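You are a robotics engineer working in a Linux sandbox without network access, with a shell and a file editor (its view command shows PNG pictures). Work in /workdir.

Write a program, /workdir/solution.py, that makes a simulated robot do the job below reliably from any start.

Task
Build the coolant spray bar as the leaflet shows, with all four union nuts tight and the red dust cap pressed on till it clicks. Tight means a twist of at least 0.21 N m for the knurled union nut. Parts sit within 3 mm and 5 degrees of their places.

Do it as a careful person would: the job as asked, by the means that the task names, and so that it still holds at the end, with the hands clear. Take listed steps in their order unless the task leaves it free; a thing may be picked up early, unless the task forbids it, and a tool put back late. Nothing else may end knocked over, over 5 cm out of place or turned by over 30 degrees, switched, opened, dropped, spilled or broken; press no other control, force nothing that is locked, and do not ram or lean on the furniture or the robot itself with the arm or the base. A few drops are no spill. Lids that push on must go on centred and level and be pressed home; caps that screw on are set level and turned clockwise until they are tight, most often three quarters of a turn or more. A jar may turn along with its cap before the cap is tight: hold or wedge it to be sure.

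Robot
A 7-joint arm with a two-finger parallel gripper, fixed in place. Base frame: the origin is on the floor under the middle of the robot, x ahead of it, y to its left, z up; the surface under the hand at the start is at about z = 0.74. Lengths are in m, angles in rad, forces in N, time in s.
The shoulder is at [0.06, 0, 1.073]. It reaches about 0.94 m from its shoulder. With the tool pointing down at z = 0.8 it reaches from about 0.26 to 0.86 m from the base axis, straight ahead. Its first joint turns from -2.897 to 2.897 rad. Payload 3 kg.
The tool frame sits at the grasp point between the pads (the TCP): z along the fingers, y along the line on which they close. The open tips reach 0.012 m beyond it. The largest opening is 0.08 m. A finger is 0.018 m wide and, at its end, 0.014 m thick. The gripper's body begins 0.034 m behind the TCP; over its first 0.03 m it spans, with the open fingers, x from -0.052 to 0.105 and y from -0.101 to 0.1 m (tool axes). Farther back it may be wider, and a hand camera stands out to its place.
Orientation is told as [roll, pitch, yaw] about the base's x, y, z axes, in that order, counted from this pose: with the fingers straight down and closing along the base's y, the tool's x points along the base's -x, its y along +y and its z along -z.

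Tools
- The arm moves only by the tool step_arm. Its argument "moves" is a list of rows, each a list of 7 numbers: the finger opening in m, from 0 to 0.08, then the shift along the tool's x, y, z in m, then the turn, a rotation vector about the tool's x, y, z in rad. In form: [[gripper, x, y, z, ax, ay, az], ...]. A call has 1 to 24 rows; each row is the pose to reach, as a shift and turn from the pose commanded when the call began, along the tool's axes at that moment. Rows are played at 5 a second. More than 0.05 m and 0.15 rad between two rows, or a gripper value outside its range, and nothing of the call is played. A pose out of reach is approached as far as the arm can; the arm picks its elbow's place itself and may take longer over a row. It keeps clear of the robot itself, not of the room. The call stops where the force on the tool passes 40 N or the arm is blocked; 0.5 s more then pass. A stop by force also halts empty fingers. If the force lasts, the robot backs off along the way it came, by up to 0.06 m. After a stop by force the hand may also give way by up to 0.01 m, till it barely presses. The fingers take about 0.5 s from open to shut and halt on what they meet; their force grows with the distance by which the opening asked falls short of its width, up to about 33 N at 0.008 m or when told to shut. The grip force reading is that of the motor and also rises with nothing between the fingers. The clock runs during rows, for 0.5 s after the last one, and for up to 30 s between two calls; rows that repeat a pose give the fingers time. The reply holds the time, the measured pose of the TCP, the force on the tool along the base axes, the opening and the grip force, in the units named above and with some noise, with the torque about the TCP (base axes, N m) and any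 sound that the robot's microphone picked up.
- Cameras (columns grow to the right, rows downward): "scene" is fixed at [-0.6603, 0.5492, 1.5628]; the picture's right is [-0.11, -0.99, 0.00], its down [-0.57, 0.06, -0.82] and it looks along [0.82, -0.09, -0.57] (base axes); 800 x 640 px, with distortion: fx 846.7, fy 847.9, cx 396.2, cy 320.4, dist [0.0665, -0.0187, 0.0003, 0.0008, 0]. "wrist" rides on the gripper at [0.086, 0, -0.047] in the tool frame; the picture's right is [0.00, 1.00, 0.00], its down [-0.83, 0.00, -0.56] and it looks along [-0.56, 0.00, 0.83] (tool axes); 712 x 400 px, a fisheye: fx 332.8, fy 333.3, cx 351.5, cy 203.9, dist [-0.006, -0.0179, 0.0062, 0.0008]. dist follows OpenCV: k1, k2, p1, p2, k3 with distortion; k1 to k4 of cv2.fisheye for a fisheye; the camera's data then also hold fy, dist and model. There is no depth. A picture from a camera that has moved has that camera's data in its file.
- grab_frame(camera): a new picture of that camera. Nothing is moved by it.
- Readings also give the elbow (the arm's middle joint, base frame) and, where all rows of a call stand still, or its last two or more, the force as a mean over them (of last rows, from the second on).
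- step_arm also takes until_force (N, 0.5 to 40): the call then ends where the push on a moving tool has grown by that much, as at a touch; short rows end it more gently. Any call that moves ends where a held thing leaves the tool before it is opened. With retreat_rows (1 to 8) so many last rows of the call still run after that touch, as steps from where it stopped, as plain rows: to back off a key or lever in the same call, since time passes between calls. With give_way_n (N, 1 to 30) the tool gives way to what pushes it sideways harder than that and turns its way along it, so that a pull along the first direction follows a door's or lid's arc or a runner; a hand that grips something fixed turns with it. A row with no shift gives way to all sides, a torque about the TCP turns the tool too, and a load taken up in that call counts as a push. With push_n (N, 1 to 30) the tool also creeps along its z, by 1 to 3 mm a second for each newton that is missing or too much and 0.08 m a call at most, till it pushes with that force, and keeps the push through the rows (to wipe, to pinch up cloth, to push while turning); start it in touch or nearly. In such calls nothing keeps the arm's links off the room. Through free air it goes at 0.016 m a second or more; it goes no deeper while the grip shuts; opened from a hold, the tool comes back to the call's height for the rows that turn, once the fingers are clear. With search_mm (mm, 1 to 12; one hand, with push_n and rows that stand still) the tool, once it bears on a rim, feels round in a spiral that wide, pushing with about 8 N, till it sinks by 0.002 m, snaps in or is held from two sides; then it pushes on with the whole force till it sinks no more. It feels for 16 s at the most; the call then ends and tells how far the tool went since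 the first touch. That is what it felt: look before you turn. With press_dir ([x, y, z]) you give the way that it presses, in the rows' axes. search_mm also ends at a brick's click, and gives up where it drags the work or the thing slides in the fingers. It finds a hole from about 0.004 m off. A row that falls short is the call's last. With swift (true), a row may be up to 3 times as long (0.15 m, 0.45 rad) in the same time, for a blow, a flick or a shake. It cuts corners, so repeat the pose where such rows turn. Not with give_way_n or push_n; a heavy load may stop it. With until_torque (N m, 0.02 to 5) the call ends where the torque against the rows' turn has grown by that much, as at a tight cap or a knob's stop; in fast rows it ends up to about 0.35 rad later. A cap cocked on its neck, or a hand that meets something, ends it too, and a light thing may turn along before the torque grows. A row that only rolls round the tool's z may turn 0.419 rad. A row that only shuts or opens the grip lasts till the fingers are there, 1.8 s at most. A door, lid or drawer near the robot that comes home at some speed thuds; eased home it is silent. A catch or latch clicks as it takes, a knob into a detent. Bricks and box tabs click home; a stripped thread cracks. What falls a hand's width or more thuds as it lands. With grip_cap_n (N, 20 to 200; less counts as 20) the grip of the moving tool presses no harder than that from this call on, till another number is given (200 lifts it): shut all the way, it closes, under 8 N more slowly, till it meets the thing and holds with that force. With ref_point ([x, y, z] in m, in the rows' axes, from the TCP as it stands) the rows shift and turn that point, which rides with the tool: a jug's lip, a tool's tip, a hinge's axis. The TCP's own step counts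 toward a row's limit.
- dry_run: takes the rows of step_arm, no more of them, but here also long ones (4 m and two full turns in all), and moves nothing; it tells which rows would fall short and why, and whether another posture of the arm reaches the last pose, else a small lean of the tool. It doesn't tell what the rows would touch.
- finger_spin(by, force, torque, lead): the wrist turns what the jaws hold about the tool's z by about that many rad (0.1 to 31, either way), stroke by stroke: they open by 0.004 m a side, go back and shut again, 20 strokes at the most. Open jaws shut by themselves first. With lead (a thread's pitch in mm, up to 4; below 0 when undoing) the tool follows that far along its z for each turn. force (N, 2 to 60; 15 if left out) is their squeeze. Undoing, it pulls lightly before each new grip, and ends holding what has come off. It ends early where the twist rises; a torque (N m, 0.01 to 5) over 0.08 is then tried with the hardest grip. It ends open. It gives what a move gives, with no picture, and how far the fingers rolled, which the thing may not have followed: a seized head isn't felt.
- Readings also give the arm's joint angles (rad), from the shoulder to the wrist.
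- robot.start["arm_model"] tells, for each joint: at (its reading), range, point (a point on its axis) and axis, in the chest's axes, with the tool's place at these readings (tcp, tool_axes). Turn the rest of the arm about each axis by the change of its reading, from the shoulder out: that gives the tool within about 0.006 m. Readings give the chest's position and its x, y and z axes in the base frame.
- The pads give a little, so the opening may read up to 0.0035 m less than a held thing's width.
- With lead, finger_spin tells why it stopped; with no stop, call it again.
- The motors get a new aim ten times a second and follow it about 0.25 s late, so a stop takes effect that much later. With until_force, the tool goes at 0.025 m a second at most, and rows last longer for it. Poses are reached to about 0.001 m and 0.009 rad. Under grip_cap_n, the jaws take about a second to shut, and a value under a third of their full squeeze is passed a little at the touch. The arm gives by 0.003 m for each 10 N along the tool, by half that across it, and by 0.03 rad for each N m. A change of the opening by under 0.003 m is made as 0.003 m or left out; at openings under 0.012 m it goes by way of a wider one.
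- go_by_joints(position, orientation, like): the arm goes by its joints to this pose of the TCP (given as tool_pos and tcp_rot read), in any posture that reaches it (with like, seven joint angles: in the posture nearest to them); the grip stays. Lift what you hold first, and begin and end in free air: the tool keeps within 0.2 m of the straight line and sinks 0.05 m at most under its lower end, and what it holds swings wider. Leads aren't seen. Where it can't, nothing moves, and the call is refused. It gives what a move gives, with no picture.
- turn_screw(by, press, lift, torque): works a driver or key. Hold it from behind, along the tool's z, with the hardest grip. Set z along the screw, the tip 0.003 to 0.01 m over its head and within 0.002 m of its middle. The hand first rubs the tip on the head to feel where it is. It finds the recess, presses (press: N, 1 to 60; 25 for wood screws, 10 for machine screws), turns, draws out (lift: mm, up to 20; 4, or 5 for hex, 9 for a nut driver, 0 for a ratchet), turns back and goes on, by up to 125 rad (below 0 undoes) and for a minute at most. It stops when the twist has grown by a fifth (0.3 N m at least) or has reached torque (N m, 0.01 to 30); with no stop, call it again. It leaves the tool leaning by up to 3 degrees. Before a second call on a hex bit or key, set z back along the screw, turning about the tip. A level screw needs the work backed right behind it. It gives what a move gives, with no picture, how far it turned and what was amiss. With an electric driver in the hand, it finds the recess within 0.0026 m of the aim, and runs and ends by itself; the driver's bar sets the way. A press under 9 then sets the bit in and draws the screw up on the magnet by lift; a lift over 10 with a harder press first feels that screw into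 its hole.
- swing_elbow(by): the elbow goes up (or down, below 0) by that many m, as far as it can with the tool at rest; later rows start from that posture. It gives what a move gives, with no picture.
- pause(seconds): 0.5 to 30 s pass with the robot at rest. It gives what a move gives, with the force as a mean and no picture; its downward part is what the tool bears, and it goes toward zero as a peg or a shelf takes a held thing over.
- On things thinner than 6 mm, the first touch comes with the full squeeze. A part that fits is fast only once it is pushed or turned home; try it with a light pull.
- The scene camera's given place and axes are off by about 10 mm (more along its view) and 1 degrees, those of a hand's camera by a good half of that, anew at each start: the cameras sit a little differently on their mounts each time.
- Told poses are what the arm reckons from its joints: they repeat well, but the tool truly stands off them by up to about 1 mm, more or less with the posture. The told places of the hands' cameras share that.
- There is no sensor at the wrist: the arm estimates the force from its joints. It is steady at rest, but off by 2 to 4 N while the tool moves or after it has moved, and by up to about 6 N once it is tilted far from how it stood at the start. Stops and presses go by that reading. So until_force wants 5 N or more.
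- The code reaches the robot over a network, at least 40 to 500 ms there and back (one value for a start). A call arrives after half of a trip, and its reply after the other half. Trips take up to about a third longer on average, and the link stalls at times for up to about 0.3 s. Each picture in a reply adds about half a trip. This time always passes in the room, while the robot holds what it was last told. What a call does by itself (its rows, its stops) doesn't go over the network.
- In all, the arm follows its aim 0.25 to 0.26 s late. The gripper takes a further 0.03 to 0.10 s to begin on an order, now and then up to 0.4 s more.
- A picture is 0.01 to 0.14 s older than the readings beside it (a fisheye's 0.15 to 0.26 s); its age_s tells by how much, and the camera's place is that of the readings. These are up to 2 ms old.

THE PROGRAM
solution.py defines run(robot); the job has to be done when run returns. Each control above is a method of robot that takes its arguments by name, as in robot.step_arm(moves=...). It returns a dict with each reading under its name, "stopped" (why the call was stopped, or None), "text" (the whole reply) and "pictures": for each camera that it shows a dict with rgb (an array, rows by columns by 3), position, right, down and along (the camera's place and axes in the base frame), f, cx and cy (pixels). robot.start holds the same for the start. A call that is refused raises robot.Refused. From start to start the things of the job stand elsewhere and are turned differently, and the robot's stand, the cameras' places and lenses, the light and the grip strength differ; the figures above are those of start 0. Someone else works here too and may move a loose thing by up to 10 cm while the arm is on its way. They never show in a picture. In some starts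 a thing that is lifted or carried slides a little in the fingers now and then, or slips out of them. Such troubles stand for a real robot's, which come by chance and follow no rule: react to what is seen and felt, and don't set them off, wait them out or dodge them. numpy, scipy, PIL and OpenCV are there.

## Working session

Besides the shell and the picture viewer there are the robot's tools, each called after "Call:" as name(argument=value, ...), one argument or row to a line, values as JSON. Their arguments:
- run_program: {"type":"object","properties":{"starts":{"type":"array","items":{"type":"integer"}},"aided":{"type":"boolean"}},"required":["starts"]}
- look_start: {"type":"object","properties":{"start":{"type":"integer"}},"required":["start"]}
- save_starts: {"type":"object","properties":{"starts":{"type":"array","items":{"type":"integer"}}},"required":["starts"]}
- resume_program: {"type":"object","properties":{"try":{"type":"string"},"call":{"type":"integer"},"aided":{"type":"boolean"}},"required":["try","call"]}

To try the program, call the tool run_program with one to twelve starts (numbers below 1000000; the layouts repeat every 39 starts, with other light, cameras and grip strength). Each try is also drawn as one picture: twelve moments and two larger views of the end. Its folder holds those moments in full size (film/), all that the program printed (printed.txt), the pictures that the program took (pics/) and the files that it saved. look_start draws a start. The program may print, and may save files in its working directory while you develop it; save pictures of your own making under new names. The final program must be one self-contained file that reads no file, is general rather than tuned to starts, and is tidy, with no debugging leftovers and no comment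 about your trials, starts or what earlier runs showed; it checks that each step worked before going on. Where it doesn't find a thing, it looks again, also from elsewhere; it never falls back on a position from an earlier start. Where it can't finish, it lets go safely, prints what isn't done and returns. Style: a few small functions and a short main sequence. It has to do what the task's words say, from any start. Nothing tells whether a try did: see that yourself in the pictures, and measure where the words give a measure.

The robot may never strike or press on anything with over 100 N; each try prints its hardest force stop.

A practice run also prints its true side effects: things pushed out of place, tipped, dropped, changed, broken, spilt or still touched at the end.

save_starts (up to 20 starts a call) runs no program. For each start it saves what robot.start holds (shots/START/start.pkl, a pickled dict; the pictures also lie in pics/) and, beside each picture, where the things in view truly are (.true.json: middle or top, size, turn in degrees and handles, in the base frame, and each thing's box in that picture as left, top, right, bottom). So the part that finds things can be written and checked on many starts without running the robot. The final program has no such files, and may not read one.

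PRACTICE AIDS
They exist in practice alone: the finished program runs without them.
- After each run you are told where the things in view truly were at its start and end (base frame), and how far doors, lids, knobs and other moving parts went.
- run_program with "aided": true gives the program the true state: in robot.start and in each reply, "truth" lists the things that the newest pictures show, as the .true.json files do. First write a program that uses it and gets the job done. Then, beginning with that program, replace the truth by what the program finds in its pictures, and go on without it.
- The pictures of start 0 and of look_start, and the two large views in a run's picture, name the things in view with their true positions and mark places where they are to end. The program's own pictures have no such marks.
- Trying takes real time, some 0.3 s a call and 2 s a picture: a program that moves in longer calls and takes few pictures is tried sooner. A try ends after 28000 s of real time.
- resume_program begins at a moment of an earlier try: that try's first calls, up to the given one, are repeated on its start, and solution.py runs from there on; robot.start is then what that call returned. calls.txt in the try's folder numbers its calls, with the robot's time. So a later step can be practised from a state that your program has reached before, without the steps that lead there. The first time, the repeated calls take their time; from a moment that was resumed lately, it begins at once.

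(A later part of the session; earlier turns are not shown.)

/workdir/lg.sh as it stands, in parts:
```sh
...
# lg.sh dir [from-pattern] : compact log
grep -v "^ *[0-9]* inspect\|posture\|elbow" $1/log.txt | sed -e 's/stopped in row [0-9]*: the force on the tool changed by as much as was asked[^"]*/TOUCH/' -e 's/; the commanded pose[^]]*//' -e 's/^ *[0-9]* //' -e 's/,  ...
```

Call:
run_program(
  starts=[0,3,11,13,14,16,17,18,20,26,33,36],
  aided=true,
)

```text
start 0: the program ran to its end; ended at 1854 s after 960 calls; force stops 0; side effects: none; picture: runs/045_start0/film.png
truly, at the start (base frame, m): spray bar body middle [0.437, 0.448, 0.766], turned 83.0 degrees; white check valve middle [0.245, 0.507, 0.751], turned -48.0 degrees; steel hose tail middle [0.258, 0.725, 0.776], turned 130.0 degrees; blue strainer middle [0.197, 0.543, 0.751], turned 112.0 degrees; brass spray jet middle [0.389, 0.588, 0.747], turned -150.0 degrees; blue strainer middle [0.081, 0.67, 0.751], turned -108.0 degrees; brass spray jet middle [0.121, 0.627, 0.752], turned 176.0 degrees; blue strainer middle [0.301, 0.508, 0.751], turned -49.0 degrees; brass spray jet middle [0.166, 0.588, 0.747], turned -37.0 degrees; knurled union nut middle [0.655, 0.309, 0.769], turned -52.0 degrees; knurled union nut middle [0.696, 0.217, 0.769], turned -175.0 degrees; knurled union nut middle [0.652, 0.461, 0.751], turned 127.0 degrees; knurled union nut middle [0.695, 0.123, 0.769], turned -27.0 degrees; red dust cap middle [0.587, 0.205, 0.749], turned -157.0 degrees; black parts board middle [0.685, 0.261, 0.749], turned -49.0 degrees
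truly, at the end (base frame, m): spray bar body middle [0.436, 0.448, 0.766], turned 83.0 degrees; steel hose tail middle [0.425, 0.361, 0.819], turned 35.0 degrees; brass spray jet middle [0.447, 0.535, 0.81], turned 105.0 degrees; brass spray jet middle [0.433, 0.424, 0.81], turned 168.0 degrees; brass spray jet middle [0.441, 0.48, 0.81], turned 7.0 degrees; knurled union nut middle [0.425, 0.361, 0.795], turned -78.0 degrees; knurled union nut middle [0.433, 0.424, 0.795], turned 145.0 degrees; knurled union nut middle [0.44, 0.48, 0.795], turned 87.0 degrees; knurled union nut middle [0.448, 0.535, 0.795], turned -38.0 degrees; red dust cap middle [0.425, 0.361, 0.834], turned -67.0 degrees; black parts board middle [0.685, 0.261, 0.749], turned -49.0 degrees; spray bar leaflet middle [0.654, 0.689, 0.873], turned -38.0 degrees; black parts board middle [0.255, 0.679, 0.749], turned -45.0 degrees

start 3: the program ran to its end; ended at 1907 s after 954 calls; force stops 0; side effects: none; picture: runs/045_start3/film.png
truly, at the start (base frame, m): spray bar body middle [0.562, 0.494, 0.766], turned -117.0 degrees; white check valve middle [0.356, 0.559, 0.751], turned 11.0 degrees; steel hose tail middle [0.364, 0.76, 0.776], turned 130.0 degrees; blue strainer middle [0.294, 0.586, 0.751], turned 96.0 degrees; brass spray jet middle [0.478, 0.626, 0.752], turned -73.0 degrees; blue strainer middle [0.204, 0.68, 0.751], turned -22.0 degrees; brass spray jet middle [0.24, 0.656, 0.752], turned 170.0 degrees; blue strainer middle [0.273, 0.619, 0.751], turned -131.0 degrees; brass spray jet middle [0.322, 0.803, 0.767], turned -91.0 degrees; knurled union nut middle [0.698, 0.293, 0.769], turned 69.0 degrees; knurled union nut middle [0.832, 0.111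, 0.751], turned 100.0 degrees; knurled union nut middle [0.786, 0.473, 0.751], turned 20.0 degrees; knurled union nut middle [0.665, 0.228, 0.769], turned -18.0 degrees; red dust cap middle [0.789, 0.268, 0.767], turned 143.0 degrees; black parts board middle [0.753, 0.265, 0.749], turned -54.0 degrees
truly, at the end (base frame, m): spray bar body middle [0.562, 0.494, 0.766], turned -117.0 degrees; steel hose tail middle [0.602, 0.573, 0.819], turned -145.0 degrees; brass spray jet middle [0.572, 0.515, 0.81], turned -79.0 degrees; brass spray jet middle [0.547, 0.466, 0.81], turned -134.0 degrees; brass spray jet middle [0.522, 0.416, 0.81], turned 160.0 degrees; knurled union nut middle [0.547, 0.466, 0.795], turned 51.0 degrees; knurled union nut middle [0.522, 0.416, 0.795], turned 44.0 degrees; knurled union nut middle [0.602, 0.573, 0.795], turned -60.0 degrees; knurled union nut middle [0.573, 0.516, 0.795], turned -68.0 degrees; red dust cap middle [0.602, 0.573, 0.835], turned 144.0 degrees; spray bar leaflet middle [0.855, 0.674, 0.873], turned -33.0 degrees; black parts board middle [0.361, 0.714, 0.749], turned -45.0 degrees; black parts board middle [0.753, 0.265, 0.749], turned -54.0 degrees

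start 11: the program ran to its end; ended at 2374 s after 1235 calls; force stops 0; side effects: none; picture: runs/045_start11/film.png
truly, at the start (base frame, m): spray bar body middle [0.592, 0.452, 0.766], turned 18.0 degrees; white check valve middle [0.385, 0.626, 0.756], turned -107.0 degrees; steel hose tail middle [0.4, 0.725, 0.776], turned 130.0 degrees; blue strainer middle [0.391, 0.512, 0.748], turned 128.0 degrees; brass spray jet middle [0.284, 0.793, 0.747], turned 33.0 degrees; blue strainer middle [0.222, 0.69, 0.751], turned 128.0 degrees; brass spray jet middle [0.24, 0.64, 0.752], turned -18.0 degrees; blue strainer middle [0.315, 0.571, 0.751], turned -171.0 degrees; brass spray jet middle [0.284, 0.618, 0.752], turned 81.0 degrees; knurled union nut middle [0.629, 0.297, 0.755], turned -120.0 degrees; knurled union nut middle [0.903, 0.239, 0.769], turned 97.0 degrees; knurled union nut middle [0.751, 0.389, 0.769], turned -40.0 degrees; knurled union nut middle [0.761, 0.132, 0.751], turned -39.0 degrees; red dust cap middle [0.81, 0.338, 0.767], turned -124.0 degrees
truly, at the end (base frame, m): spray bar body middle [0.591, 0.452, 0.766], turned 18.0 degrees; steel hose tail middle [0.508, 0.425, 0.819], turned 95.0 degrees; brass spray jet middle [0.675, 0.479, 0.81], turned 51.0 degrees; brass spray jet middle [0.568, 0.444, 0.81], turned -54.0 degrees; brass spray jet middle [0.622, 0.462, 0.81], turned -2.0 degrees; knurled union nut middle [0.622, 0.461, 0.795], turned 109.0 degrees; knurled union nut middle [0.569, 0.444, 0.795], turned -51.0 degrees; knurled union nut middle [0.508, 0.425, 0.795], turned -70.0 degrees; knurled union nut middle [0.675, 0.479, 0.795], turned 78.0 degrees; red dust cap middle [0.508, 0.425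, 0.834], turned -94.0 degrees; black parts board middle [0.396, 0.679, 0.749], turned -45.0 degrees; black parts board middle [0.797, 0.282, 0.749], turned -30.0 degrees; spray bar leaflet middle [0.851, 0.651, 0.873], turned -61.0 degrees
port 4: the strainer does not go in
port 4: the arm was stopped: stopped in row 4: the held thing left the tool; the commanded pose is now the measured one
port 4: the arm was stopped: stopped in row 4: the held thing left the tool; the commanded pose is now the measured one

start 13: the program ran to its end; ended at 2348 s after 1171 calls; force stops 0; side effects: none; picture: runs/045_start13/film.png
truly, at the start (base frame, m): spray bar body middle [0.561, 0.578, 0.766], turned 31.0 degrees; white check valve middle [0.208, 0.69, 0.748], turned -67.0 degrees; steel hose tail middle [0.236, 0.655, 0.761], turned 93.0 degrees; blue strainer middle [0.378, 0.537, 0.751], turned -103.0 degrees; brass spray jet middle [0.458, 0.587, 0.747], turned -116.0 degrees; blue strainer middle [0.265, 0.746, 0.756], turned 88.0 degrees; brass spray jet middle [0.449, 0.675, 0.767], turned -84.0 degrees; blue strainer middle [0.346, 0.564, 0.751], turned -84.0 degrees; brass spray jet middle [0.275, 0.622, 0.747], turned -176.0 degrees; knurled union nut middle [0.688, 0.399, 0.769], turned -22.0 degrees; knurled union nut middle [0.747, 0.342, 0.769], turned 122.0 degrees; knurled union nut middle [0.813, 0.462, 0.769], turned -31.0 degrees; knurled union nut middle [0.803, 0.295, 0.769], turned 23.0 degrees; red dust cap middle [0.853, 0.284, 0.767], turned 152.0 degrees
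truly, at the end (base frame, m): spray bar body middle [0.547, 0.535, 0.766], turned 7.0 degrees; steel hose tail middle [0.46, 0.524, 0.819], turned 61.0 degrees; brass spray jet middle [0.634, 0.547, 0.81], turned -33.0 degrees; brass spray jet middle [0.523, 0.533, 0.81], turned -105.0 degrees; brass spray jet middle [0.579, 0.54, 0.81], turned -70.0 degrees; knurled union nut middle [0.634, 0.547, 0.795], turned -60.0 degrees; knurled union nut middle [0.523, 0.532, 0.795], turned 116.0 degrees; knurled union nut middle [0.579, 0.54, 0.795], turned 52.0 degrees; knurled union nut middle [0.46, 0.524, 0.795], turned -14.0 degrees; red dust cap middle [0.46, 0.524, 0.834], turned 31.0 degrees; black parts board middle [0.361, 0.714, 0.749], turned -45.0 degrees; spray bar leaflet middle [0.781, 0.707, 0.873], turned -45.0 degrees
port 2: the strainer is not where it was

start 14: the program ran to its end; ended at 2705 s after 1394 calls; force stops 0; side effects: none; picture: runs/045_start14/film.png
truly, at the start (base frame, m): spray bar body middle [0.623, 0.429, 0.766], turned -47.0 degrees; white check valve middle [0.33, 0.504, 0.748], turned 158.0 degrees; steel hose tail middle [0.283, 0.538, 0.747], turned 130.0 degrees; blue strainer middle [0.515, 0.524, 0.748], turned -145.0 degrees; brass spray jet middle [0.336, 0.472, 0.752], turned 118.0 degrees; blue strainer middle [0.214, 0.612, 0.751], turned -158.0 degrees; brass spray jet middle [0.484, 0.569, 0.767], turned -84.0 degrees; blue strainer middle [0.343, 0.598, 0.756], turned -67.0 degrees; brass spray jet middle [0.385, 0.457, 0.752], turned -22.0 degrees; knurled union nut middle [0.774, 0.253, 0.769], turned 125.0 degrees; knurled union nut middle [0.777, 0.125, 0.769], turned -9.0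 degrees; knurled union nut middle [0.733, 0.306, 0.769], turned -5.0 degrees; knurled union nut middle [0.68, 0.126, 0.751], turned -140.0 degrees; red dust cap middle [0.878, 0.06, 0.748], turned -107.0 degrees
truly, at the end (base frame, m): spray bar body middle [0.622, 0.429, 0.766], turned -47.0 degrees; steel hose tail middle [0.562, 0.494, 0.819], turned -129.0 degrees; brass spray jet middle [0.643, 0.405, 0.81], turned 114.0 degrees; brass spray jet middle [0.681, 0.364, 0.81], turned -124.0 degrees; brass spray jet middle [0.606, 0.446, 0.81], turned -117.0 degrees; knurled union nut middle [0.643, 0.405, 0.795], turned 101.0 degrees; knurled union nut middle [0.681, 0.364, 0.795], turned -36.0 degrees; knurled union nut middle [0.562, 0.493, 0.795], turned -30.0 degrees; knurled union nut middle [0.605, 0.446, 0.795], turned -166.0 degrees; red dust cap middle [0.562, 0.494, 0.834], turned -9.0 degrees; black parts board middle [0.396, 0.608, 0.749], turned -45.0 degrees; spray bar leaflet middle [0.805, 0.662, 0.873], turned -47.0 degrees; black parts board middle [0.821, 0.222, 0.749], turned -45.0 degrees
port 1: the tail is not seated
port 4: the jet is not seated

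start 16: the program ran to its end; ended at 2562 s after 1263 calls; force stops 0; side effects: none; picture: runs/045_start16/film.png
truly, at the start (base frame, m): spray bar body middle [0.584, 0.448, 0.766], turned -122.0 degrees; white check valve middle [0.507, 0.582, 0.751], turned 97.0 degrees; steel hose tail middle [0.4, 0.725, 0.776], turned 130.0 degrees; blue strainer middle [0.356, 0.559, 0.751], turned 34.0 degrees; brass spray jet middle [0.219, 0.684, 0.752], turned 122.0 degrees; blue strainer middle [0.235, 0.642, 0.751], turned 6.0 degrees; brass spray jet middle [0.424, 0.501, 0.752], turned 8.0 degrees; blue strainer middle [0.298, 0.559, 0.751], turned -16.0 degrees; brass spray jet middle [0.357, 0.767, 0.767], turned -91.0 degrees; knurled union nut middle [0.659, 0.312, 0.769], turned 34.0 degrees; knurled union nut middle [0.827, 0.08, 0.751], turned 44.0 degrees; knurled union nut middle [0.762, 0.429, 0.751], turned 51.0 degrees; knurled union nut middle [0.716, 0.181, 0.769], turned -144.0 degrees; red dust cap middle [0.789, 0.318, 0.767], turned -171.0 degrees
truly, at the end (base frame, m): spray bar body middle [0.583, 0.449, 0.766], turned -122.0 degrees; steel hose tail middle [0.629, 0.523, 0.819], turned 166.0 degrees; brass spray jet middle [0.566, 0.422, 0.81], turned 68.0 degrees; brass spray jet middle [0.537, 0.374, 0.81], turned 3.0 degrees; brass spray jet middle [0.595, 0.469, 0.81], turned -60.0 degrees; knurled union nut middle [0.629, 0.524, 0.795], turned 14.0 degrees; knurled union nut middle [0.537, 0.374, 0.795], turned 100.0 degrees; knurled union nut middle [0.566, 0.422, 0.795], turned -58.0 degrees; knurled union nut middle [0.596, 0.469, 0.795], turned -180.0 degrees; red dust cap middle [0.629, 0.523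, 0.834], turned -171.0 degrees; spray bar leaflet middle [0.839, 0.64, 0.873], turned -32.0 degrees; black parts board middle [0.396, 0.679, 0.749], turned -45.0 degrees; black parts board middle [0.76, 0.251, 0.749], turned -51.0 degrees
port 1: the bar is not where it seemed to be
port 1: the bar is not where it seemed to be
port 1: the bar is not where it seemed to be
port 2: the fingers missed the strainer

start 17: the program ran to its end; ended at 2115 s after 998 calls; force stops 0; side effects: none; picture: runs/045_start17/film.png
truly, at the start (base frame, m): spray bar body middle [0.463, 0.363, 0.766], turned -76.0 degrees; white check valve middle [0.241, 0.445, 0.748], turned 156.0 degrees; steel hose tail middle [0.154, 0.671, 0.747], turned -137.0 degrees; blue strainer middle [0.322, 0.477, 0.756], turned -110.0 degrees; brass spray jet middle [0.269, 0.421, 0.752], turned -119.0 degrees; blue strainer middle [0.199, 0.472, 0.751], turned -143.0 degrees; brass spray jet middle [0.121, 0.561, 0.752], turned -176.0 degrees; blue strainer middle [0.237, 0.562, 0.756], turned -67.0 degrees; brass spray jet middle [0.251, 0.661, 0.767], turned -91.0 degrees; knurled union nut middle [0.588, 0.098, 0.769], turned -14.0 degrees; knurled union nut middle [0.703, 0.183, 0.769], turned -43.0 degrees; knurled union nut middle [0.661, 0.289, 0.751], turned 101.0 degrees; knurled union nut middle [0.597, 0.002, 0.751], turned -25.0 degrees; red dust cap middle [0.669, 0.067, 0.767], turned 119.0 degrees; black parts board middle [0.688, 0.113, 0.749], turned -41.0 degrees
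truly, at the end (base frame, m): spray bar body middle [0.462, 0.363, 0.766], turned -76.0 degrees; steel hose tail middle [0.44, 0.448, 0.819], turned -112.0 degrees; brass spray jet middle [0.483, 0.278, 0.81], turned -65.0 degrees; brass spray jet middle [0.469, 0.332, 0.81], turned -134.0 degrees; brass spray jet middle [0.456, 0.386, 0.81], turned -101.0 degrees; knurled union nut middle [0.44, 0.448, 0.795], turned -38.0 degrees; knurled union nut middle [0.47, 0.332, 0.795], turned -67.0 degrees; knurled union nut middle [0.456, 0.386, 0.795], turned 91.0 degrees; knurled union nut middle [0.483, 0.278, 0.795], turned -178.0 degrees; red dust cap middle [0.44, 0.448, 0.834], turned 119.0 degrees; black parts board middle [0.29, 0.573, 0.749], turned -45.0 degrees; spray bar leaflet middle [0.755, 0.492, 0.873], turned -52.0 degrees

start 18: the program ran to its end; ended at 2711 s after 1144 calls; force stops 0; side effects: none; picture: runs/045_start18/film.png
truly, at the start (base frame, m): spray bar body middle [0.511, 0.443, 0.766], turned 50.0 degrees; white check valve middle [0.271, 0.471, 0.751], turned 145.0 degrees; steel hose tail middle [0.337, 0.482, 0.761], turned -15.0 degrees; blue strainer middle [0.215, 0.564, 0.751], turned -33.0 degrees; brass spray jet middle [0.314, 0.454, 0.752], turned -51.0 degrees; blue strainer middle [0.14, 0.709, 0.748], turned 173.0 degrees; brass spray jet middle [0.223, 0.527, 0.747], turned 128.0 degrees; blue strainer middle [0.166, 0.596, 0.748], turned 124.0 degrees; brass spray jet middle [0.251, 0.732, 0.767], turned -91.0 degrees; knurled union nut middle [0.526, 0.217, 0.769], turned -22.0 degrees; knurled union nut middle [0.582, 0.105, 0.751], turned 170.0 degrees; knurled union nut middle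 [0.508, 0.331, 0.751], turned 45.0 degrees; knurled union nut middle [0.758, 0.2, 0.769], turned 0.0 degrees; red dust cap middle [0.733, 0.261, 0.767], turned -117.0 degrees
truly, at the end (base frame, m): spray bar body middle [0.511, 0.444, 0.766], turned 50.0 degrees; steel hose tail middle [0.455, 0.376, 0.819], turned -20.0 degrees; brass spray jet middle [0.496, 0.426, 0.81], turned -146.0 degrees; brass spray jet middle [0.567, 0.511, 0.81], turned 94.0 degrees; brass spray jet middle [0.531, 0.469, 0.81], turned -92.0 degrees; knurled union nut middle [0.496, 0.425, 0.795], turned -48.0 degrees; knurled union nut middle [0.531, 0.468, 0.795], turned 40.0 degrees; knurled union nut middle [0.567, 0.512, 0.795], turned 43.0 degrees; knurled union nut middle [0.455, 0.376, 0.795], turned -27.0 degrees; red dust cap middle [0.455, 0.376, 0.834], turned -118.0 degrees; black parts board middle [0.655, 0.236, 0.749], turned -20.0 degrees; black parts board middle [0.29, 0.643, 0.749], turned -45.0 degrees; spray bar leaflet middle [0.784, 0.588, 0.873], turned -30.0 degrees
port 1: the fingers missed the valve
port 2: the jet is not seated

start 20: the program ran to its end; ended at 1881 s after 959 calls; force stops 0; side effects: none; picture: runs/045_start20/film.png
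truly, at the start (base frame, m): spray bar body middle [0.593, 0.349, 0.766], turned -128.0 degrees; white check valve middle [0.492, 0.502, 0.751], turned 135.0 degrees; steel hose tail middle [0.4, 0.654, 0.776], turned 130.0 degrees; blue strainer middle [0.295, 0.535, 0.748], turned -39.0 degrees; brass spray jet middle [0.385, 0.441, 0.747], turned 142.0 degrees; blue strainer middle [0.506, 0.445, 0.751], turned 107.0 degrees; brass spray jet middle [0.484, 0.569, 0.767], turned -84.0 degrees; blue strainer middle [0.325, 0.503, 0.748], turned -1.0 degrees; brass spray jet middle [0.357, 0.697, 0.767], turned -91.0 degrees; knurled union nut middle [0.738, 0.223, 0.769], turned 67.0 degrees; knurled union nut middle [0.826, 0.112, 0.769], turned -19.0 degrees; knurled union nut middle [0.803, 0.35, 0.751], turned -16.0 degrees; knurled union nut middle [0.865, 0.163, 0.769], turned -125.0 degrees; red dust cap middle [0.695, 0.09, 0.748], turned 122.0 degrees; black parts board middle [0.396, 0.608, 0.749], turned -45.0 degrees
truly, at the end (base frame, m): spray bar body middle [0.592, 0.349, 0.766], turned -128.0 degrees; steel hose tail middle [0.647, 0.418, 0.819], turned 81.0 degrees; brass spray jet middle [0.537, 0.28, 0.81], turned -15.0 degrees; brass spray jet middle [0.572, 0.324, 0.81], turned -104.0 degrees; brass spray jet middle [0.607, 0.368, 0.81], turned -126.0 degrees; knurled union nut middle [0.572, 0.324, 0.795], turned 61.0 degrees; knurled union nut middle [0.647, 0.418, 0.795], turned -38.0 degrees; knurled union nut middle [0.537, 0.28, 0.795], turned -81.0 degrees; knurled union nut middle [0.607, 0.368, 0.795], turned -132.0 degrees; red dust cap middle [0.647, 0.418, 0.834], turned -93.0 degrees; spray bar leaflet middle [0.767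, 0.661, 0.873], turned -29.0 degrees; black parts board middle [0.786, 0.169, 0.749], turned -60.0 degrees; black parts board middle [0.396, 0.608, 0.749], turned -45.0 degrees

start 26: the program ran to its end; ended at 1136 s after 650 calls; force stops 0; side effects: none; picture: runs/045_start26/film.png
truly, at the start (base frame, m): spray bar body middle [0.5, 0.517, 0.766], turned 50.0 degrees; white check valve middle [0.319, 0.58, 0.751], turned -13.0 degrees; steel hose tail middle [0.279, 0.627, 0.761], turned -43.0 degrees; blue strainer middle [0.363, 0.527, 0.748], turned -54.0 degrees; brass spray jet middle [0.407, 0.718, 0.767], turned 59.0 degrees; blue strainer middle [0.207, 0.708, 0.751], turned -6.0 degrees; brass spray jet middle [0.424, 0.552, 0.747], turned -132.0 degrees; blue strainer middle [0.251, 0.648, 0.748], turned 135.0 degrees; brass spray jet middle [0.258, 0.828, 0.747], turned -1.0 degrees; knurled union nut middle [0.649, 0.323, 0.769], turned -151.0 degrees; knurled union nut middle [0.686, 0.183, 0.769], turned 178.0 degrees; knurled union nut middle [0.722, 0.407, 0.769], turned -133.0 degrees; knurled union nut middle [0.82, 0.209, 0.769], turned -115.0 degrees; red dust cap middle [0.682, 0.292, 0.767], turned 177.0 degrees
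truly, at the end (base frame, m): brass spray jet middle [0.258, 0.828, 0.747], turned -1.0 degrees; knurled union nut middle [0.649, 0.323, 0.769], turned -151.0 degrees; knurled union nut middle [0.686, 0.183, 0.769], turned 178.0 degrees; knurled union nut middle [0.673, 0.358, 0.769], turned -129.0 degrees; knurled union nut middle [0.82, 0.209, 0.769], turned -115.0 degrees; red dust cap middle [0.682, 0.292, 0.767], turned 177.0 degrees; black parts board middle [0.361, 0.714, 0.749], turned -45.0 degrees
port 4: there is no jet that can be taken
port 4: there is no jet that can be taken
port 4: there is no jet that can be taken
port 4: there is no jet that can be taken
port 4: there is no jet that can be taken
port 4: there is no jet that can be taken
not done: place the jet (port 4)
not done: place the nut (port 1)
not done: place the nut (port 2)
not done: place the nut (port 3)
not done: place the nut (port 4)
not done: tighten the nut (port 1)
not done: tighten the nut (port 2)
not done: tighten the nut (port 3)
not done: tighten the nut (port 4)
not done: place the cap (port 1)
not done: press the cap (port 1)

start 33: the program ran to its end; ended at 2115 s after 986 calls; force stops 0; side effects: none; picture: runs/045_start33/film.png
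truly, at the start (base frame, m): spray bar body middle [0.449, 0.433, 0.766], turned -147.0 degrees; white check valve middle [0.126, 0.554, 0.751], turned 38.0 degrees; steel hose tail middle [0.099, 0.575, 0.747], turned -41.0 degrees; blue strainer middle [0.048, 0.64, 0.748], turned -48.0 degrees; brass spray jet middle [0.265, 0.647, 0.767], turned 59.0 degrees; blue strainer middle [0.27, 0.483, 0.748], turned -170.0 degrees; brass spray jet middle [0.34, 0.566, 0.752], turned -124.0 degrees; blue strainer middle [0.166, 0.633, 0.756], turned -67.0 degrees; brass spray jet middle [0.195, 0.501, 0.752], turned 133.0 degrees; knurled union nut middle [0.546, 0.217, 0.769], turned -154.0 degrees; knurled union nut middle [0.606, 0.203, 0.769], turned -137.0 degrees; knurled union nut middle [0.465, 0.265, 0.755], turned 64.0 degrees; knurled union nut middle [0.757, 0.154, 0.751], turned 101.0 degrees; red dust cap middle [0.653, 0.264, 0.767], turned -77.0 degrees; black parts board middle [0.613, 0.209, 0.749], turned -26.0 degrees
truly, at the end (base frame, m): spray bar body middle [0.448, 0.433, 0.766], turned -147.0 degrees; steel hose tail middle [0.522, 0.481, 0.819], turned 5.0 degrees; brass spray jet middle [0.421, 0.416, 0.81], turned 51.0 degrees; brass spray jet middle [0.468, 0.447, 0.81], turned -134.0 degrees; brass spray jet middle [0.375, 0.385, 0.81], turned -153.0 degrees; knurled union nut middle [0.421, 0.416, 0.795], turned -169.0 degrees; knurled union nut middle [0.468, 0.446, 0.795], turned -143.0 degrees; knurled union nut middle [0.374, 0.385, 0.795], turned 30.0 degrees; knurled union nut middle [0.522, 0.482, 0.795], turned 57.0 degrees; red dust cap middle [0.522, 0.481, 0.834], turned -77.0 degrees; spray bar leaflet middle [0.649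, 0.678, 0.873], turned -33.0 degrees; black parts board middle [0.613, 0.209, 0.749], turned -26.0 degrees; black parts board middle [0.219, 0.643, 0.749], turned -45.0 degrees
port 3: the arm was stopped: stopped in row 10: the held thing left the tool; the commanded pose is now the measured one

start 36: the program ran to its end; ended at 2352 s after 1133 calls; force stops 0; side effects: none; picture: runs/045_start36/film.png
truly, at the start (base frame, m): spray bar body middle [0.542, 0.414, 0.766], turned -56.0 degrees; white check valve middle [0.297, 0.453, 0.751], turned 52.0 degrees; steel hose tail middle [0.182, 0.585, 0.761], turned -116.0 degrees; blue strainer middle [0.426, 0.495, 0.748], turned -78.0 degrees; brass spray jet middle [0.271, 0.597, 0.767], turned -101.0 degrees; blue strainer middle [0.276, 0.502, 0.751], turned -120.0 degrees; brass spray jet middle [0.414, 0.569, 0.767], turned -84.0 degrees; blue strainer middle [0.359, 0.435, 0.751], turned -159.0 degrees; brass spray jet middle [0.155, 0.617, 0.752], turned 105.0 degrees; knurled union nut middle [0.594, 0.143, 0.769], turned 53.0 degrees; knurled union nut middle [0.638, 0.002, 0.751], turned 114.0 degrees; knurled union nut middle [0.694, 0.401, 0.751], turned -156.0 degrees; knurled union nut middle [0.76, 0.095, 0.769], turned -66.0 degrees; red dust cap middle [0.811, 0.112, 0.767], turned -18.0 degrees; black parts board middle [0.699, 0.163, 0.749], turned -54.0 degrees
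truly, at the end (base frame, m): spray bar body middle [0.542, 0.414, 0.766], turned -56.0 degrees; steel hose tail middle [0.492, 0.487, 0.819], turned 149.0 degrees; brass spray jet middle [0.56, 0.387, 0.81], turned -91.0 degrees; brass spray jet middle [0.528, 0.433, 0.81], turned -107.0 degrees; brass spray jet middle [0.591, 0.341, 0.81], turned -155.0 degrees; knurled union nut middle [0.528, 0.434, 0.795], turned 27.0 degrees; knurled union nut middle [0.591, 0.341, 0.795], turned 55.0 degrees; knurled union nut middle [0.56, 0.387, 0.795], turned -167.0 degrees; knurled union nut middle [0.492, 0.487, 0.795], turned -92.0 degrees; red dust cap middle [0.492, 0.487, 0.835], turned -17.0 degrees; black parts board middle [0.325, 0.608, 0.749], turned -45.0 degrees; spray bar leaflet middle [0.825, 0.522, 0.873], turned -47.0 degrees
port 4: the strainer does not go in
port 2: the jet is not seated
port 4: the jet is not seated
port 4: the jet does not stand upright
```

```bash
cd /workdir; cp -r src tmp/src_v045; grep -h "SHORT\|UNFLIP\|CRASH" runs/045_*/log.txt | cut -c1-330; echo; head -30 runs/045_start16/log.txt | grep -v "elbow\|posture" | cut -c1-200; grep "inspect.*jet" runs/045_start26/log.txt | cut -c1-200 | tail -8; ls runs/045_start26/ck_* | tail -3
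```

```text
  442   SHORT from [0.435 0.487 0.828 0.002 1.287 2.363] to [ 0.435  0.487  0.828 -0.     1.289  2.361] at [ 0.434  0.486  0.829 -0.021  1.293  2.342] q [ 1.13  0.94  0.12  1.51 -1.14  1.68 -0.6 ] []
  443   SHORT from [0.435 0.487 0.828 0.002 1.286 2.363] to [ 0.435  0.487  0.828 -0.     1.289  2.361] at [0.435 0.486 0.828 0.026 1.291 2.386] q [ 1.12  0.94  0.12  1.5  -1.14  1.68 -0.61] []
  464   UNFLIP [ 0.279  0.534  0.823  0.006 -0.417  0.841] [ 1.2   0.66  0.18  1.82  2.34 -0.41 -1.96]
  102   SHORT from [ 0.624  0.449  0.881 -0.002  0.45   0.002] to [0.507 0.107 1.1   0.    0.    0.235] at [ 0.612  0.438  1.039 -0.002  0.449  0.   ] q [0.57 1.04 0.04 0.5  0.23 1.97 0.65] ['out of reach, approached as far as the arm can: row 8 (row 8: the arm is stretched; short by 0.03 m and 0.0 rad)']
  104   SHORT from [ 0.612  0.438  1.039 -0.002  0.45   0.   ] to [0.42  0.286 1.1   0.    0.    0.672] at [ 0.61   0.437  1.049 -0.002  0.45   0.   ] q [0.57 1.04 0.04 0.47 0.23 2.   0.66] ['out of reach, approached as far as the arm can: row 1 (row 1: the arm is stretched; short by 0.021 m and 0.0 rad)']
  107   SHORT from [0.61  0.437 1.049 0.    0.45  0.   ] to [0.265 0.412 1.1   0.    0.    1.108] at [ 0.609  0.435  1.056 -0.002  0.45   0.   ] q [0.57 1.05 0.05 0.44 0.23 2.02 0.67] ['out of reach, approached as far as the arm can: row 1 (row 1: the arm is stretched; short by 0.018 m and 0.0 rad)']
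  114   SHORT from [ 0.608  0.435  1.056 -0.002  0.45   0.   ] to [0.52  0.004 1.1   0.    0.    0.009] at [ 0.608  0.434  1.062  0.     0.447 -0.002] q [0.57 1.03 0.06 0.46 0.22 2.01 0.67] ['out of reach, approached as far as the arm can: row 1 (row 1: the arm is stretched; short by 0.017 m and 0.0 rad)']
  118   SHORT from [0.608 0.435 1.063 0.002 0.447 0.   ] to [0.491 0.161 1.1   0.    0.    0.358] at [0.607 0.434 1.066 0.002 0.447 0.   ] q [0.57 1.04 0.06 0.43 0.22 2.03 0.67] ['out of reach, approached as far as the arm can: row 1 (row 1: the arm is stretched; short by 0.015 m and 0.0 rad)']
  120   SHORT from [0.607 0.434 1.067 0.002 0.447 0.   ] to [0.41  0.299 1.1   0.    0.    0.708] at [0.607 0.433 1.07  0.002 0.447 0.   ] q [0.56 1.03 0.06 0.45 0.22 2.03 0.67] ['out of reach, approached as far as the arm can: row 1 (row 1: the arm is stretched; short by 0.031 m and 0.0 rad)']
  122   SHORT from [0.607 0.433 1.069 0.002 0.447 0.   ] to [0.286 0.401 1.1   0.    0.    1.057] at [0.605 0.433 1.074 0.003 0.445 0.   ] q [0.55 1.   0.13 0.48 0.17 2.02 0.68] ['out of reach, approached as far as the arm can: row 1 (row 1: the arm is stretched; short by 0.026 m and 0.0 rad)']
  125   SHORT from [0.605 0.433 1.074 0.003 0.445 0.   ] to [0.136 0.454 1.1   0.    0.    1.406] at [0.603 0.431 1.082 0.002 0.445 0.   ] q [0.55 1.   0.13 0.47 0.17 2.03 0.69] ['out of reach, approached as far as the arm can: row 1 (row 1: the arm is stretched; short by 0.018 m and 0.0 rad)']
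  175   SHORT from [ 0.564  0.484  0.881 -0.003  0.442  1.047] to [0.495 0.149 1.1   0.    0.    0.329] at [ 0.564  0.484  0.991 -0.002  0.447  1.049] q [ 0.85  1.1  -0.15  0.51  0.    1.97 -0.3 ] ['out of reach, approached as far as the arm can: row 6 (row 6: the arm is stretched; short by 0.018 m and 0.0 rad)']
  179   SHORT from [ 0.564  0.484  0.991 -0.002  0.445  1.049] to [0.392 0.319 1.1   0.    0.    0.765] at [ 0.563  0.484  1.    -0.002  0.443  1.049] q [ 0.85  1.08 -0.15  0.52  0.    1.98 -0.3 ] ['out of reach, approached as far as the arm can: row 1 (row 1: the arm is stretched; short by 0.019 m and 0.0 rad)']
  181   SHORT from [ 0.563  0.483  1.    -0.002  0.445  1.049] to [0.226 0.429 1.1   0.    0.    1.201] at [ 0.562  0.481  1.012 -0.002  0.443  1.049] q [ 0.84  1.11 -0.15  0.44  0.    2.02 -0.3 ] ['out of reach, approached as far as the arm can: row 1 (row 1: the arm is stretched; short by 0.023 m and 0.0 rad)']
  189   SHORT from [ 0.562  0.481  1.011 -0.002  0.445  1.049] to [0.138 0.453 1.1   0.    0.    1.4  ] at [ 0.56   0.48   1.02  -0.002  0.443  1.049] q [ 0.85  1.06 -0.16  0.5   0.01  2.01 -0.3 ] ['out of reach, approached as far as the arm can: row 1 (row 1: the arm is stretched; short by 0.02 m and 0.0 rad)']
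  192   SHORT from [ 0.56   0.48   1.02  -0.002  0.445  1.049] to [0.288 0.399 1.1   0.    0.    1.051] at [ 0.559  0.478  1.028 -0.002  0.443  1.047] q [ 0.85  1.08 -0.16  0.45  0.01  2.05 -0.31] ['out of reach, approached as far as the arm can: row 1 (row 1: the arm is stretched; short by 0.018 m and 0.0 rad)']
  195   SHORT from [ 0.559  0.478  1.028 -0.001  0.443  1.049] to [0.411 0.297 1.1   0.    0.    0.702] at [ 0.557  0.478  1.04  -0.003  0.438  1.047] q [ 0.85  1.06 -0.16  0.45  0.01  2.05 -0.31] ['out of reach, approached as far as the arm can: row 1 (row 1: the arm is stretched; short by 0.013 m and 0.0 rad)']
  197   SHORT from [ 0.558  0.477  1.04  -0.003  0.438  1.047] to [0.492 0.159 1.1   0.    0.    0.353] at [ 0.557  0.476  1.045 -0.003  0.436  1.047] q [ 0.84  1.07 -0.16  0.42  0.01  2.08 -0.31] ['out of reach, approached as far as the arm can: row 1 (row 1: the arm is stretched; short by 0.025 m and 0.0 rad)']
  200   SHORT from [ 0.557  0.476  1.045 -0.003  0.436  1.047] to [0.52  0.002 1.1   0.    0.    0.004] at [ 0.555  0.475  1.053 -0.003  0.436  1.049] q [ 0.86  1.01 -0.17  0.51  0.01  2.05 -0.31] ['out of reach, approached as far as the arm can: row 1 (row 1: the arm is stretched; short by 0.019 m and 0.0 rad)']
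  467   SHORT from [ 0.544  0.271  0.828  0.008  1.286 -1.033] to [ 0.544  0.271  0.827  0.     1.291 -1.035] at [ 0.544  0.272  0.826 -0.021  1.295 -1.054] q [-0.04  0.78  0.24  1.85  1.    1.4   0.56] []

   99   ! study_bar Trouble('the bar is not where it seemed to be')
   99 BACK_OFF 91.9
  100   done back_off None
  102   SHORT from [ 0.624  0.449  0.881 -0.002  0.45   0.002] to [0.507 0.107 1.1   0.    0.    0.235] at [ 0.612  0.438  1.039 -0.002  0.449  0.   ] q [0.57 1.04 0.04 0.5  0.23 1.97 0.65] ['out of r
  104   SHORT from [ 0.612  0.438  1.039 -0.002  0.45   0.   ] to [0.42  0.286 1.1   0.    0.    0.672] at [ 0.61   0.437  1.049 -0.002  0.45   0.   ] q [0.57 1.04 0.04 0.47 0.23 2.   0.66] ['out of r
  107   SHORT from [0.61  0.437 1.049 0.    0.45  0.   ] to [0.265 0.412 1.1   0.    0.    1.108] at [ 0.609  0.435  1.056 -0.002  0.45   0.   ] q [0.57 1.05 0.05 0.44 0.23 2.02 0.67] ['out of reach, 
  114   SHORT from [ 0.608  0.435  1.056 -0.002  0.45   0.   ] to [0.52  0.004 1.1   0.    0.    0.009] at [ 0.608  0.434  1.062  0.     0.447 -0.002] q [0.57 1.03 0.06 0.46 0.22 2.01 0.67] ['out of r
  118   SHORT from [0.608 0.435 1.063 0.002 0.447 0.   ] to [0.491 0.161 1.1   0.    0.    0.358] at [0.607 0.434 1.066 0.002 0.447 0.   ] q [0.57 1.04 0.06 0.43 0.22 2.03 0.67] ['out of reach, approa
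  120   SHORT from [0.607 0.434 1.067 0.002 0.447 0.   ] to [0.41  0.299 1.1   0.    0.    0.708] at [0.607 0.433 1.07  0.002 0.447 0.   ] q [0.56 1.03 0.06 0.45 0.22 2.03 0.67] ['out of reach, approa
  122   SHORT from [0.607 0.433 1.069 0.002 0.447 0.   ] to [0.286 0.401 1.1   0.    0.    1.057] at [0.605 0.433 1.074 0.003 0.445 0.   ] q [0.55 1.   0.13 0.48 0.17 2.02 0.68] ['out of reach, approa
  125   SHORT from [0.605 0.433 1.074 0.003 0.445 0.   ] to [0.136 0.454 1.1   0.    0.    1.406] at [0.603 0.431 1.082 0.002 0.445 0.   ] q [0.55 1.   0.13 0.47 0.17 2.03 0.69] ['out of reach, approa
  172   ! study_bar Trouble('the bar is not where it seemed to be')
  172 BACK_OFF 175.0
  173   done back_off None
  175   SHORT from [ 0.564  0.484  0.881 -0.003  0.442  1.047] to [0.495 0.149 1.1   0.    0.    0.329] at [ 0.564  0.484  0.991 -0.002  0.447  1.049] q [ 0.85  1.1  -0.15  0.51  0.    1.97 -0.3 ] ['o
  179   SHORT from [ 0.564  0.484  0.991 -0.002  0.445  1.049] to [0.392 0.319 1.1   0.    0.    0.765] at [ 0.563  0.484  1.    -0.002  0.443  1.049] q [ 0.85  1.08 -0.15  0.52  0.    1.98 -0.3 ] ['o
  181   SHORT from [ 0.563  0.483  1.    -0.002  0.445  1.049] to [0.226 0.429 1.1   0.    0.    1.201] at [ 0.562  0.481  1.012 -0.002  0.443  1.049] q [ 0.84  1.11 -0.15  0.44  0.    2.02 -0.3 ] ['o
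  189   SHORT from [ 0.562  0.481  1.011 -0.002  0.445  1.049] to [0.138 0.453 1.1   0.    0.    1.4  ] at [ 0.56   0.48   1.02  -0.002  0.443  1.049] q [ 0.85  1.06 -0.16  0.5   0.01  2.01 -0.3 ] ['o
  192   SHORT from [ 0.56   0.48   1.02  -0.002  0.445  1.049] to [0.288 0.399 1.1   0.    0.    1.051] at [ 0.559  0.478  1.028 -0.002  0.443  1.047] q [ 0.85  1.08 -0.16  0.45  0.01  2.05 -0.31] ['o
  195   SHORT from [ 0.559  0.478  1.028 -0.001  0.443  1.049] to [0.411 0.297 1.1   0.    0.    0.702] at [ 0.557  0.478  1.04  -0.003  0.438  1.047] q [ 0.85  1.06 -0.16  0.45  0.01  2.05 -0.31] ['o
  197   SHORT from [ 0.558  0.477  1.04  -0.003  0.438  1.047] to [0.492 0.159 1.1   0.    0.    0.353] at [ 0.557  0.476  1.045 -0.003  0.436  1.047] q [ 0.84  1.07 -0.16  0.42  0.01  2.08 -0.31] ['o
  200   SHORT from [ 0.557  0.476  1.045 -0.003  0.436  1.047] to [0.52  0.002 1.1   0.    0.    0.004] at [ 0.555  0.475  1.053 -0.003  0.436  1.049] q [ 0.86  1.01 -0.17  0.51  0.01  2.05 -0.31] ['o
  265   ! study_bar Trouble('the bar is not where it seemed to be')
  180 inspect [0.404 0.716] ['jet [406.4, 718.1, 766.2] t0 f0.65']
  199 inspect [0.42  0.556] ['jet [423.7, 551.8, 747.6] t102 f0.47']
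  467 inspect [0.3237 0.5194] ['jet [324.0, 519.9, 747.6] t102 f0.53']
  574 inspect [0.256 0.828] ['jet [257.5, 828.2, 747.6] t102 f0.46']
  657 inspect [0.256 0.828] ['jet [257.4, 828.4, 747.6] t102 f0.48']
  747 inspect [0.256 0.828] ['jet [257.6, 828.6, 747.6] t102 f0.47']
  844 inspect [0.256 0.828] ['jet [257.7, 828.5, 747.6] t102 f0.45']
  954 inspect [0.256 0.832] ['jet [257.6, 828.2, 747.6] t102 f0.48']
runs/045_start26/ck_464.bin
runs/045_start26/ck_530.bin
runs/045_start26/ck_593.bin
```

```bash
cd /workdir && f(){ grep -B$3 "$2" runs/045_start$1/log.txt | grep -v "elbow\|posture\|  port " | sed -e 's/stopped in row [0-9]*: the force on the tool changed by as much as was asked[^"]*/TOUCH/' -e 's/^ *[0-9]* //' -e 's/, /,/g' | cut -c1-250; echo; }; f 11 "insert Trouble('the strainer does not" 13; f 36 "insert Trouble('the strainer does not" 13; f 16 "pick Trouble('the fingers missed" 7; f 18 "pick Trouble('the fingers missed" 7; f 13 "pick Trouble('the strainer is not" 5
```

```text
  refit strainer [391.3,513.0,748.2] t76 f0.69  TRUE [391.0,512.0,748.0] t76
  lower 0.7638 left -0.5 t465.9 [0.3789,0.5023,0.7633] F[-3.5,0.1,1.9] w0.0252 []
  lower 0.7558 left 0.4 t467.3 [0.3793,0.5023,0.7562] F[-3.8,0.5,0.9] w0.0252 []
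  picked [-20.0,-0.2,20.8] 52 t469.9 [0.3788,0.5021,0.7757] F[-2.9,1.1,-0.4] w0.017 []
INSERT 469.9
  inhand [-20.8,-0.1,19.4] 51.7 f0.71 [675.5,481.1,818.1]  TRUE [677.0,480.0,817.0] t6
  aim [672.9,480.7,808.0] [  0.   51.7 150.4]
  lower 0.8085 left 10.4 t485.9 [0.672,0.4814,0.8189] F[-2.7,-3.0,2.5] w0.017 ["TOUCH"]
  > t488.3 [0.6715,0.4815,0.8117] F[-1.6,-0.7,3.3] w0.017 ['the tool went since the first touch: [-0.0003,-0.0001,-0.0075]','stopped in row 3: it sank and bears again,or is held from two sides; the commanded pose is now the measured one']
  lower 0.8085 left 2.9 t491.1 [0.6716,0.4815,0.8114] F[-1.4,-1.5,3.4] w0.017 ["TOUCH"]
  ! insert Trouble('the strainer does not go in')

  refit strainer [356.3,514.9,765.9] t65 f0.56  TRUE [356.0,515.0,765.0] t65
  lower 0.7821 left 0.3 t483.5 [0.3451,0.5264,0.7824] F[-4.1,0.2,-0.1] w0.0255 []
  lower 0.7741 left -0.1 t485.2 [0.3448,0.5263,0.774] F[-2.0,-1.1,-1.2] w0.0255 []
  picked [17.0,0.2,23.5] -37 t488.1 [0.3447,0.5256,0.7937] F[-1.9,0.8,-0.1] w0.0171 []
INSERT 488.1
  inhand [18.0,0.2,24.8] -36.6 f0.42 [591.6,340.2,816.0]  TRUE [592.0,341.0,818.0] t18
  aim [591.3,340.6,810.1] [  0.  -36.6  74.8]
  lower 0.8106 left 8.8 t507.4 [0.5908,0.3406,0.8194] F[0.7,-1.3,1.2] w0.0171 ["TOUCH"]
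  > t515.2 [0.5901,0.3372,0.8151] F[2.6,-0.9,0.9] w0.0171 ['the tool went since the first touch: [-0.0009,-0.0032,-0.0042]','stopped in row 3: it sank and bears again,or is held from two sides; the commanded pose is now the measured one']
  lower 0.8106 left 4.6 t518.1 [0.5902,0.3372,0.8152] F[1.8,-1.5,1.2] w0.0171 ["TOUCH"]
  ! insert Trouble('the strainer does not go in')

CK 344 ('place','strainer',1)
PICK strainer [357.3,558.3,751.0] t0 f0.55 -> port w17.0 pitch [8. 8.] t 612.5
  refit strainer [357.6,557.8,751.0] t0 f0.60  TRUE [356.0,559.0,751.0] t0
  lower 0.7755 left 0.4 t624.0 [0.354,0.5545,0.7759] F[0.8,0.7,0.2] w0.0249 []
  lower 0.7675 left 0.0 t625.7 [0.3541,0.5543,0.7675] F[1.1,0.2,1.5] w0.0249 []
inspect [0.3573 0.5583] []
  ! pick Trouble('the fingers missed the strainer')

CK 158 ('place','valve',0)
PICK valve [271.8,471.5,751.0] t0 f0.70 -> port w17.0 pitch [0. 0.] t 333.8
  refit valve [271.8,471.5,751.0] t0 f0.68  TRUE [271.0,471.0,751.0] t0
  lower 0.7740 left 0.1 t356.4 [0.2723,0.4722,0.7741] F[-0.8,2.1,-0.4] w0.0251 []
  lower 0.7660 left 0.0 t358.4 [0.2723,0.4718,0.766] F[-1.6,2.5,-0.2] w0.0251 []
inspect [0.2718 0.4715] ['jet [314.9,453.9,752.2] t0 f0.72']
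  ! pick Trouble('the fingers missed the valve')

  done is_seated True
CK 303 ('place','strainer',1)
PICK strainer [379.3,537.1,751.0] t0 f0.74 -> port w17.0 pitch [8. 8.] t 546.7
  refit strainer [379.1,537.4,751.0] t0 f0.00  TRUE [346.0,564.0,751.0] t0
inspect [0.3793 0.5371] ['strainer [347.8,563.7,751.0] t0 f0.70']
  ! pick Trouble('the strainer is not where it was')
```

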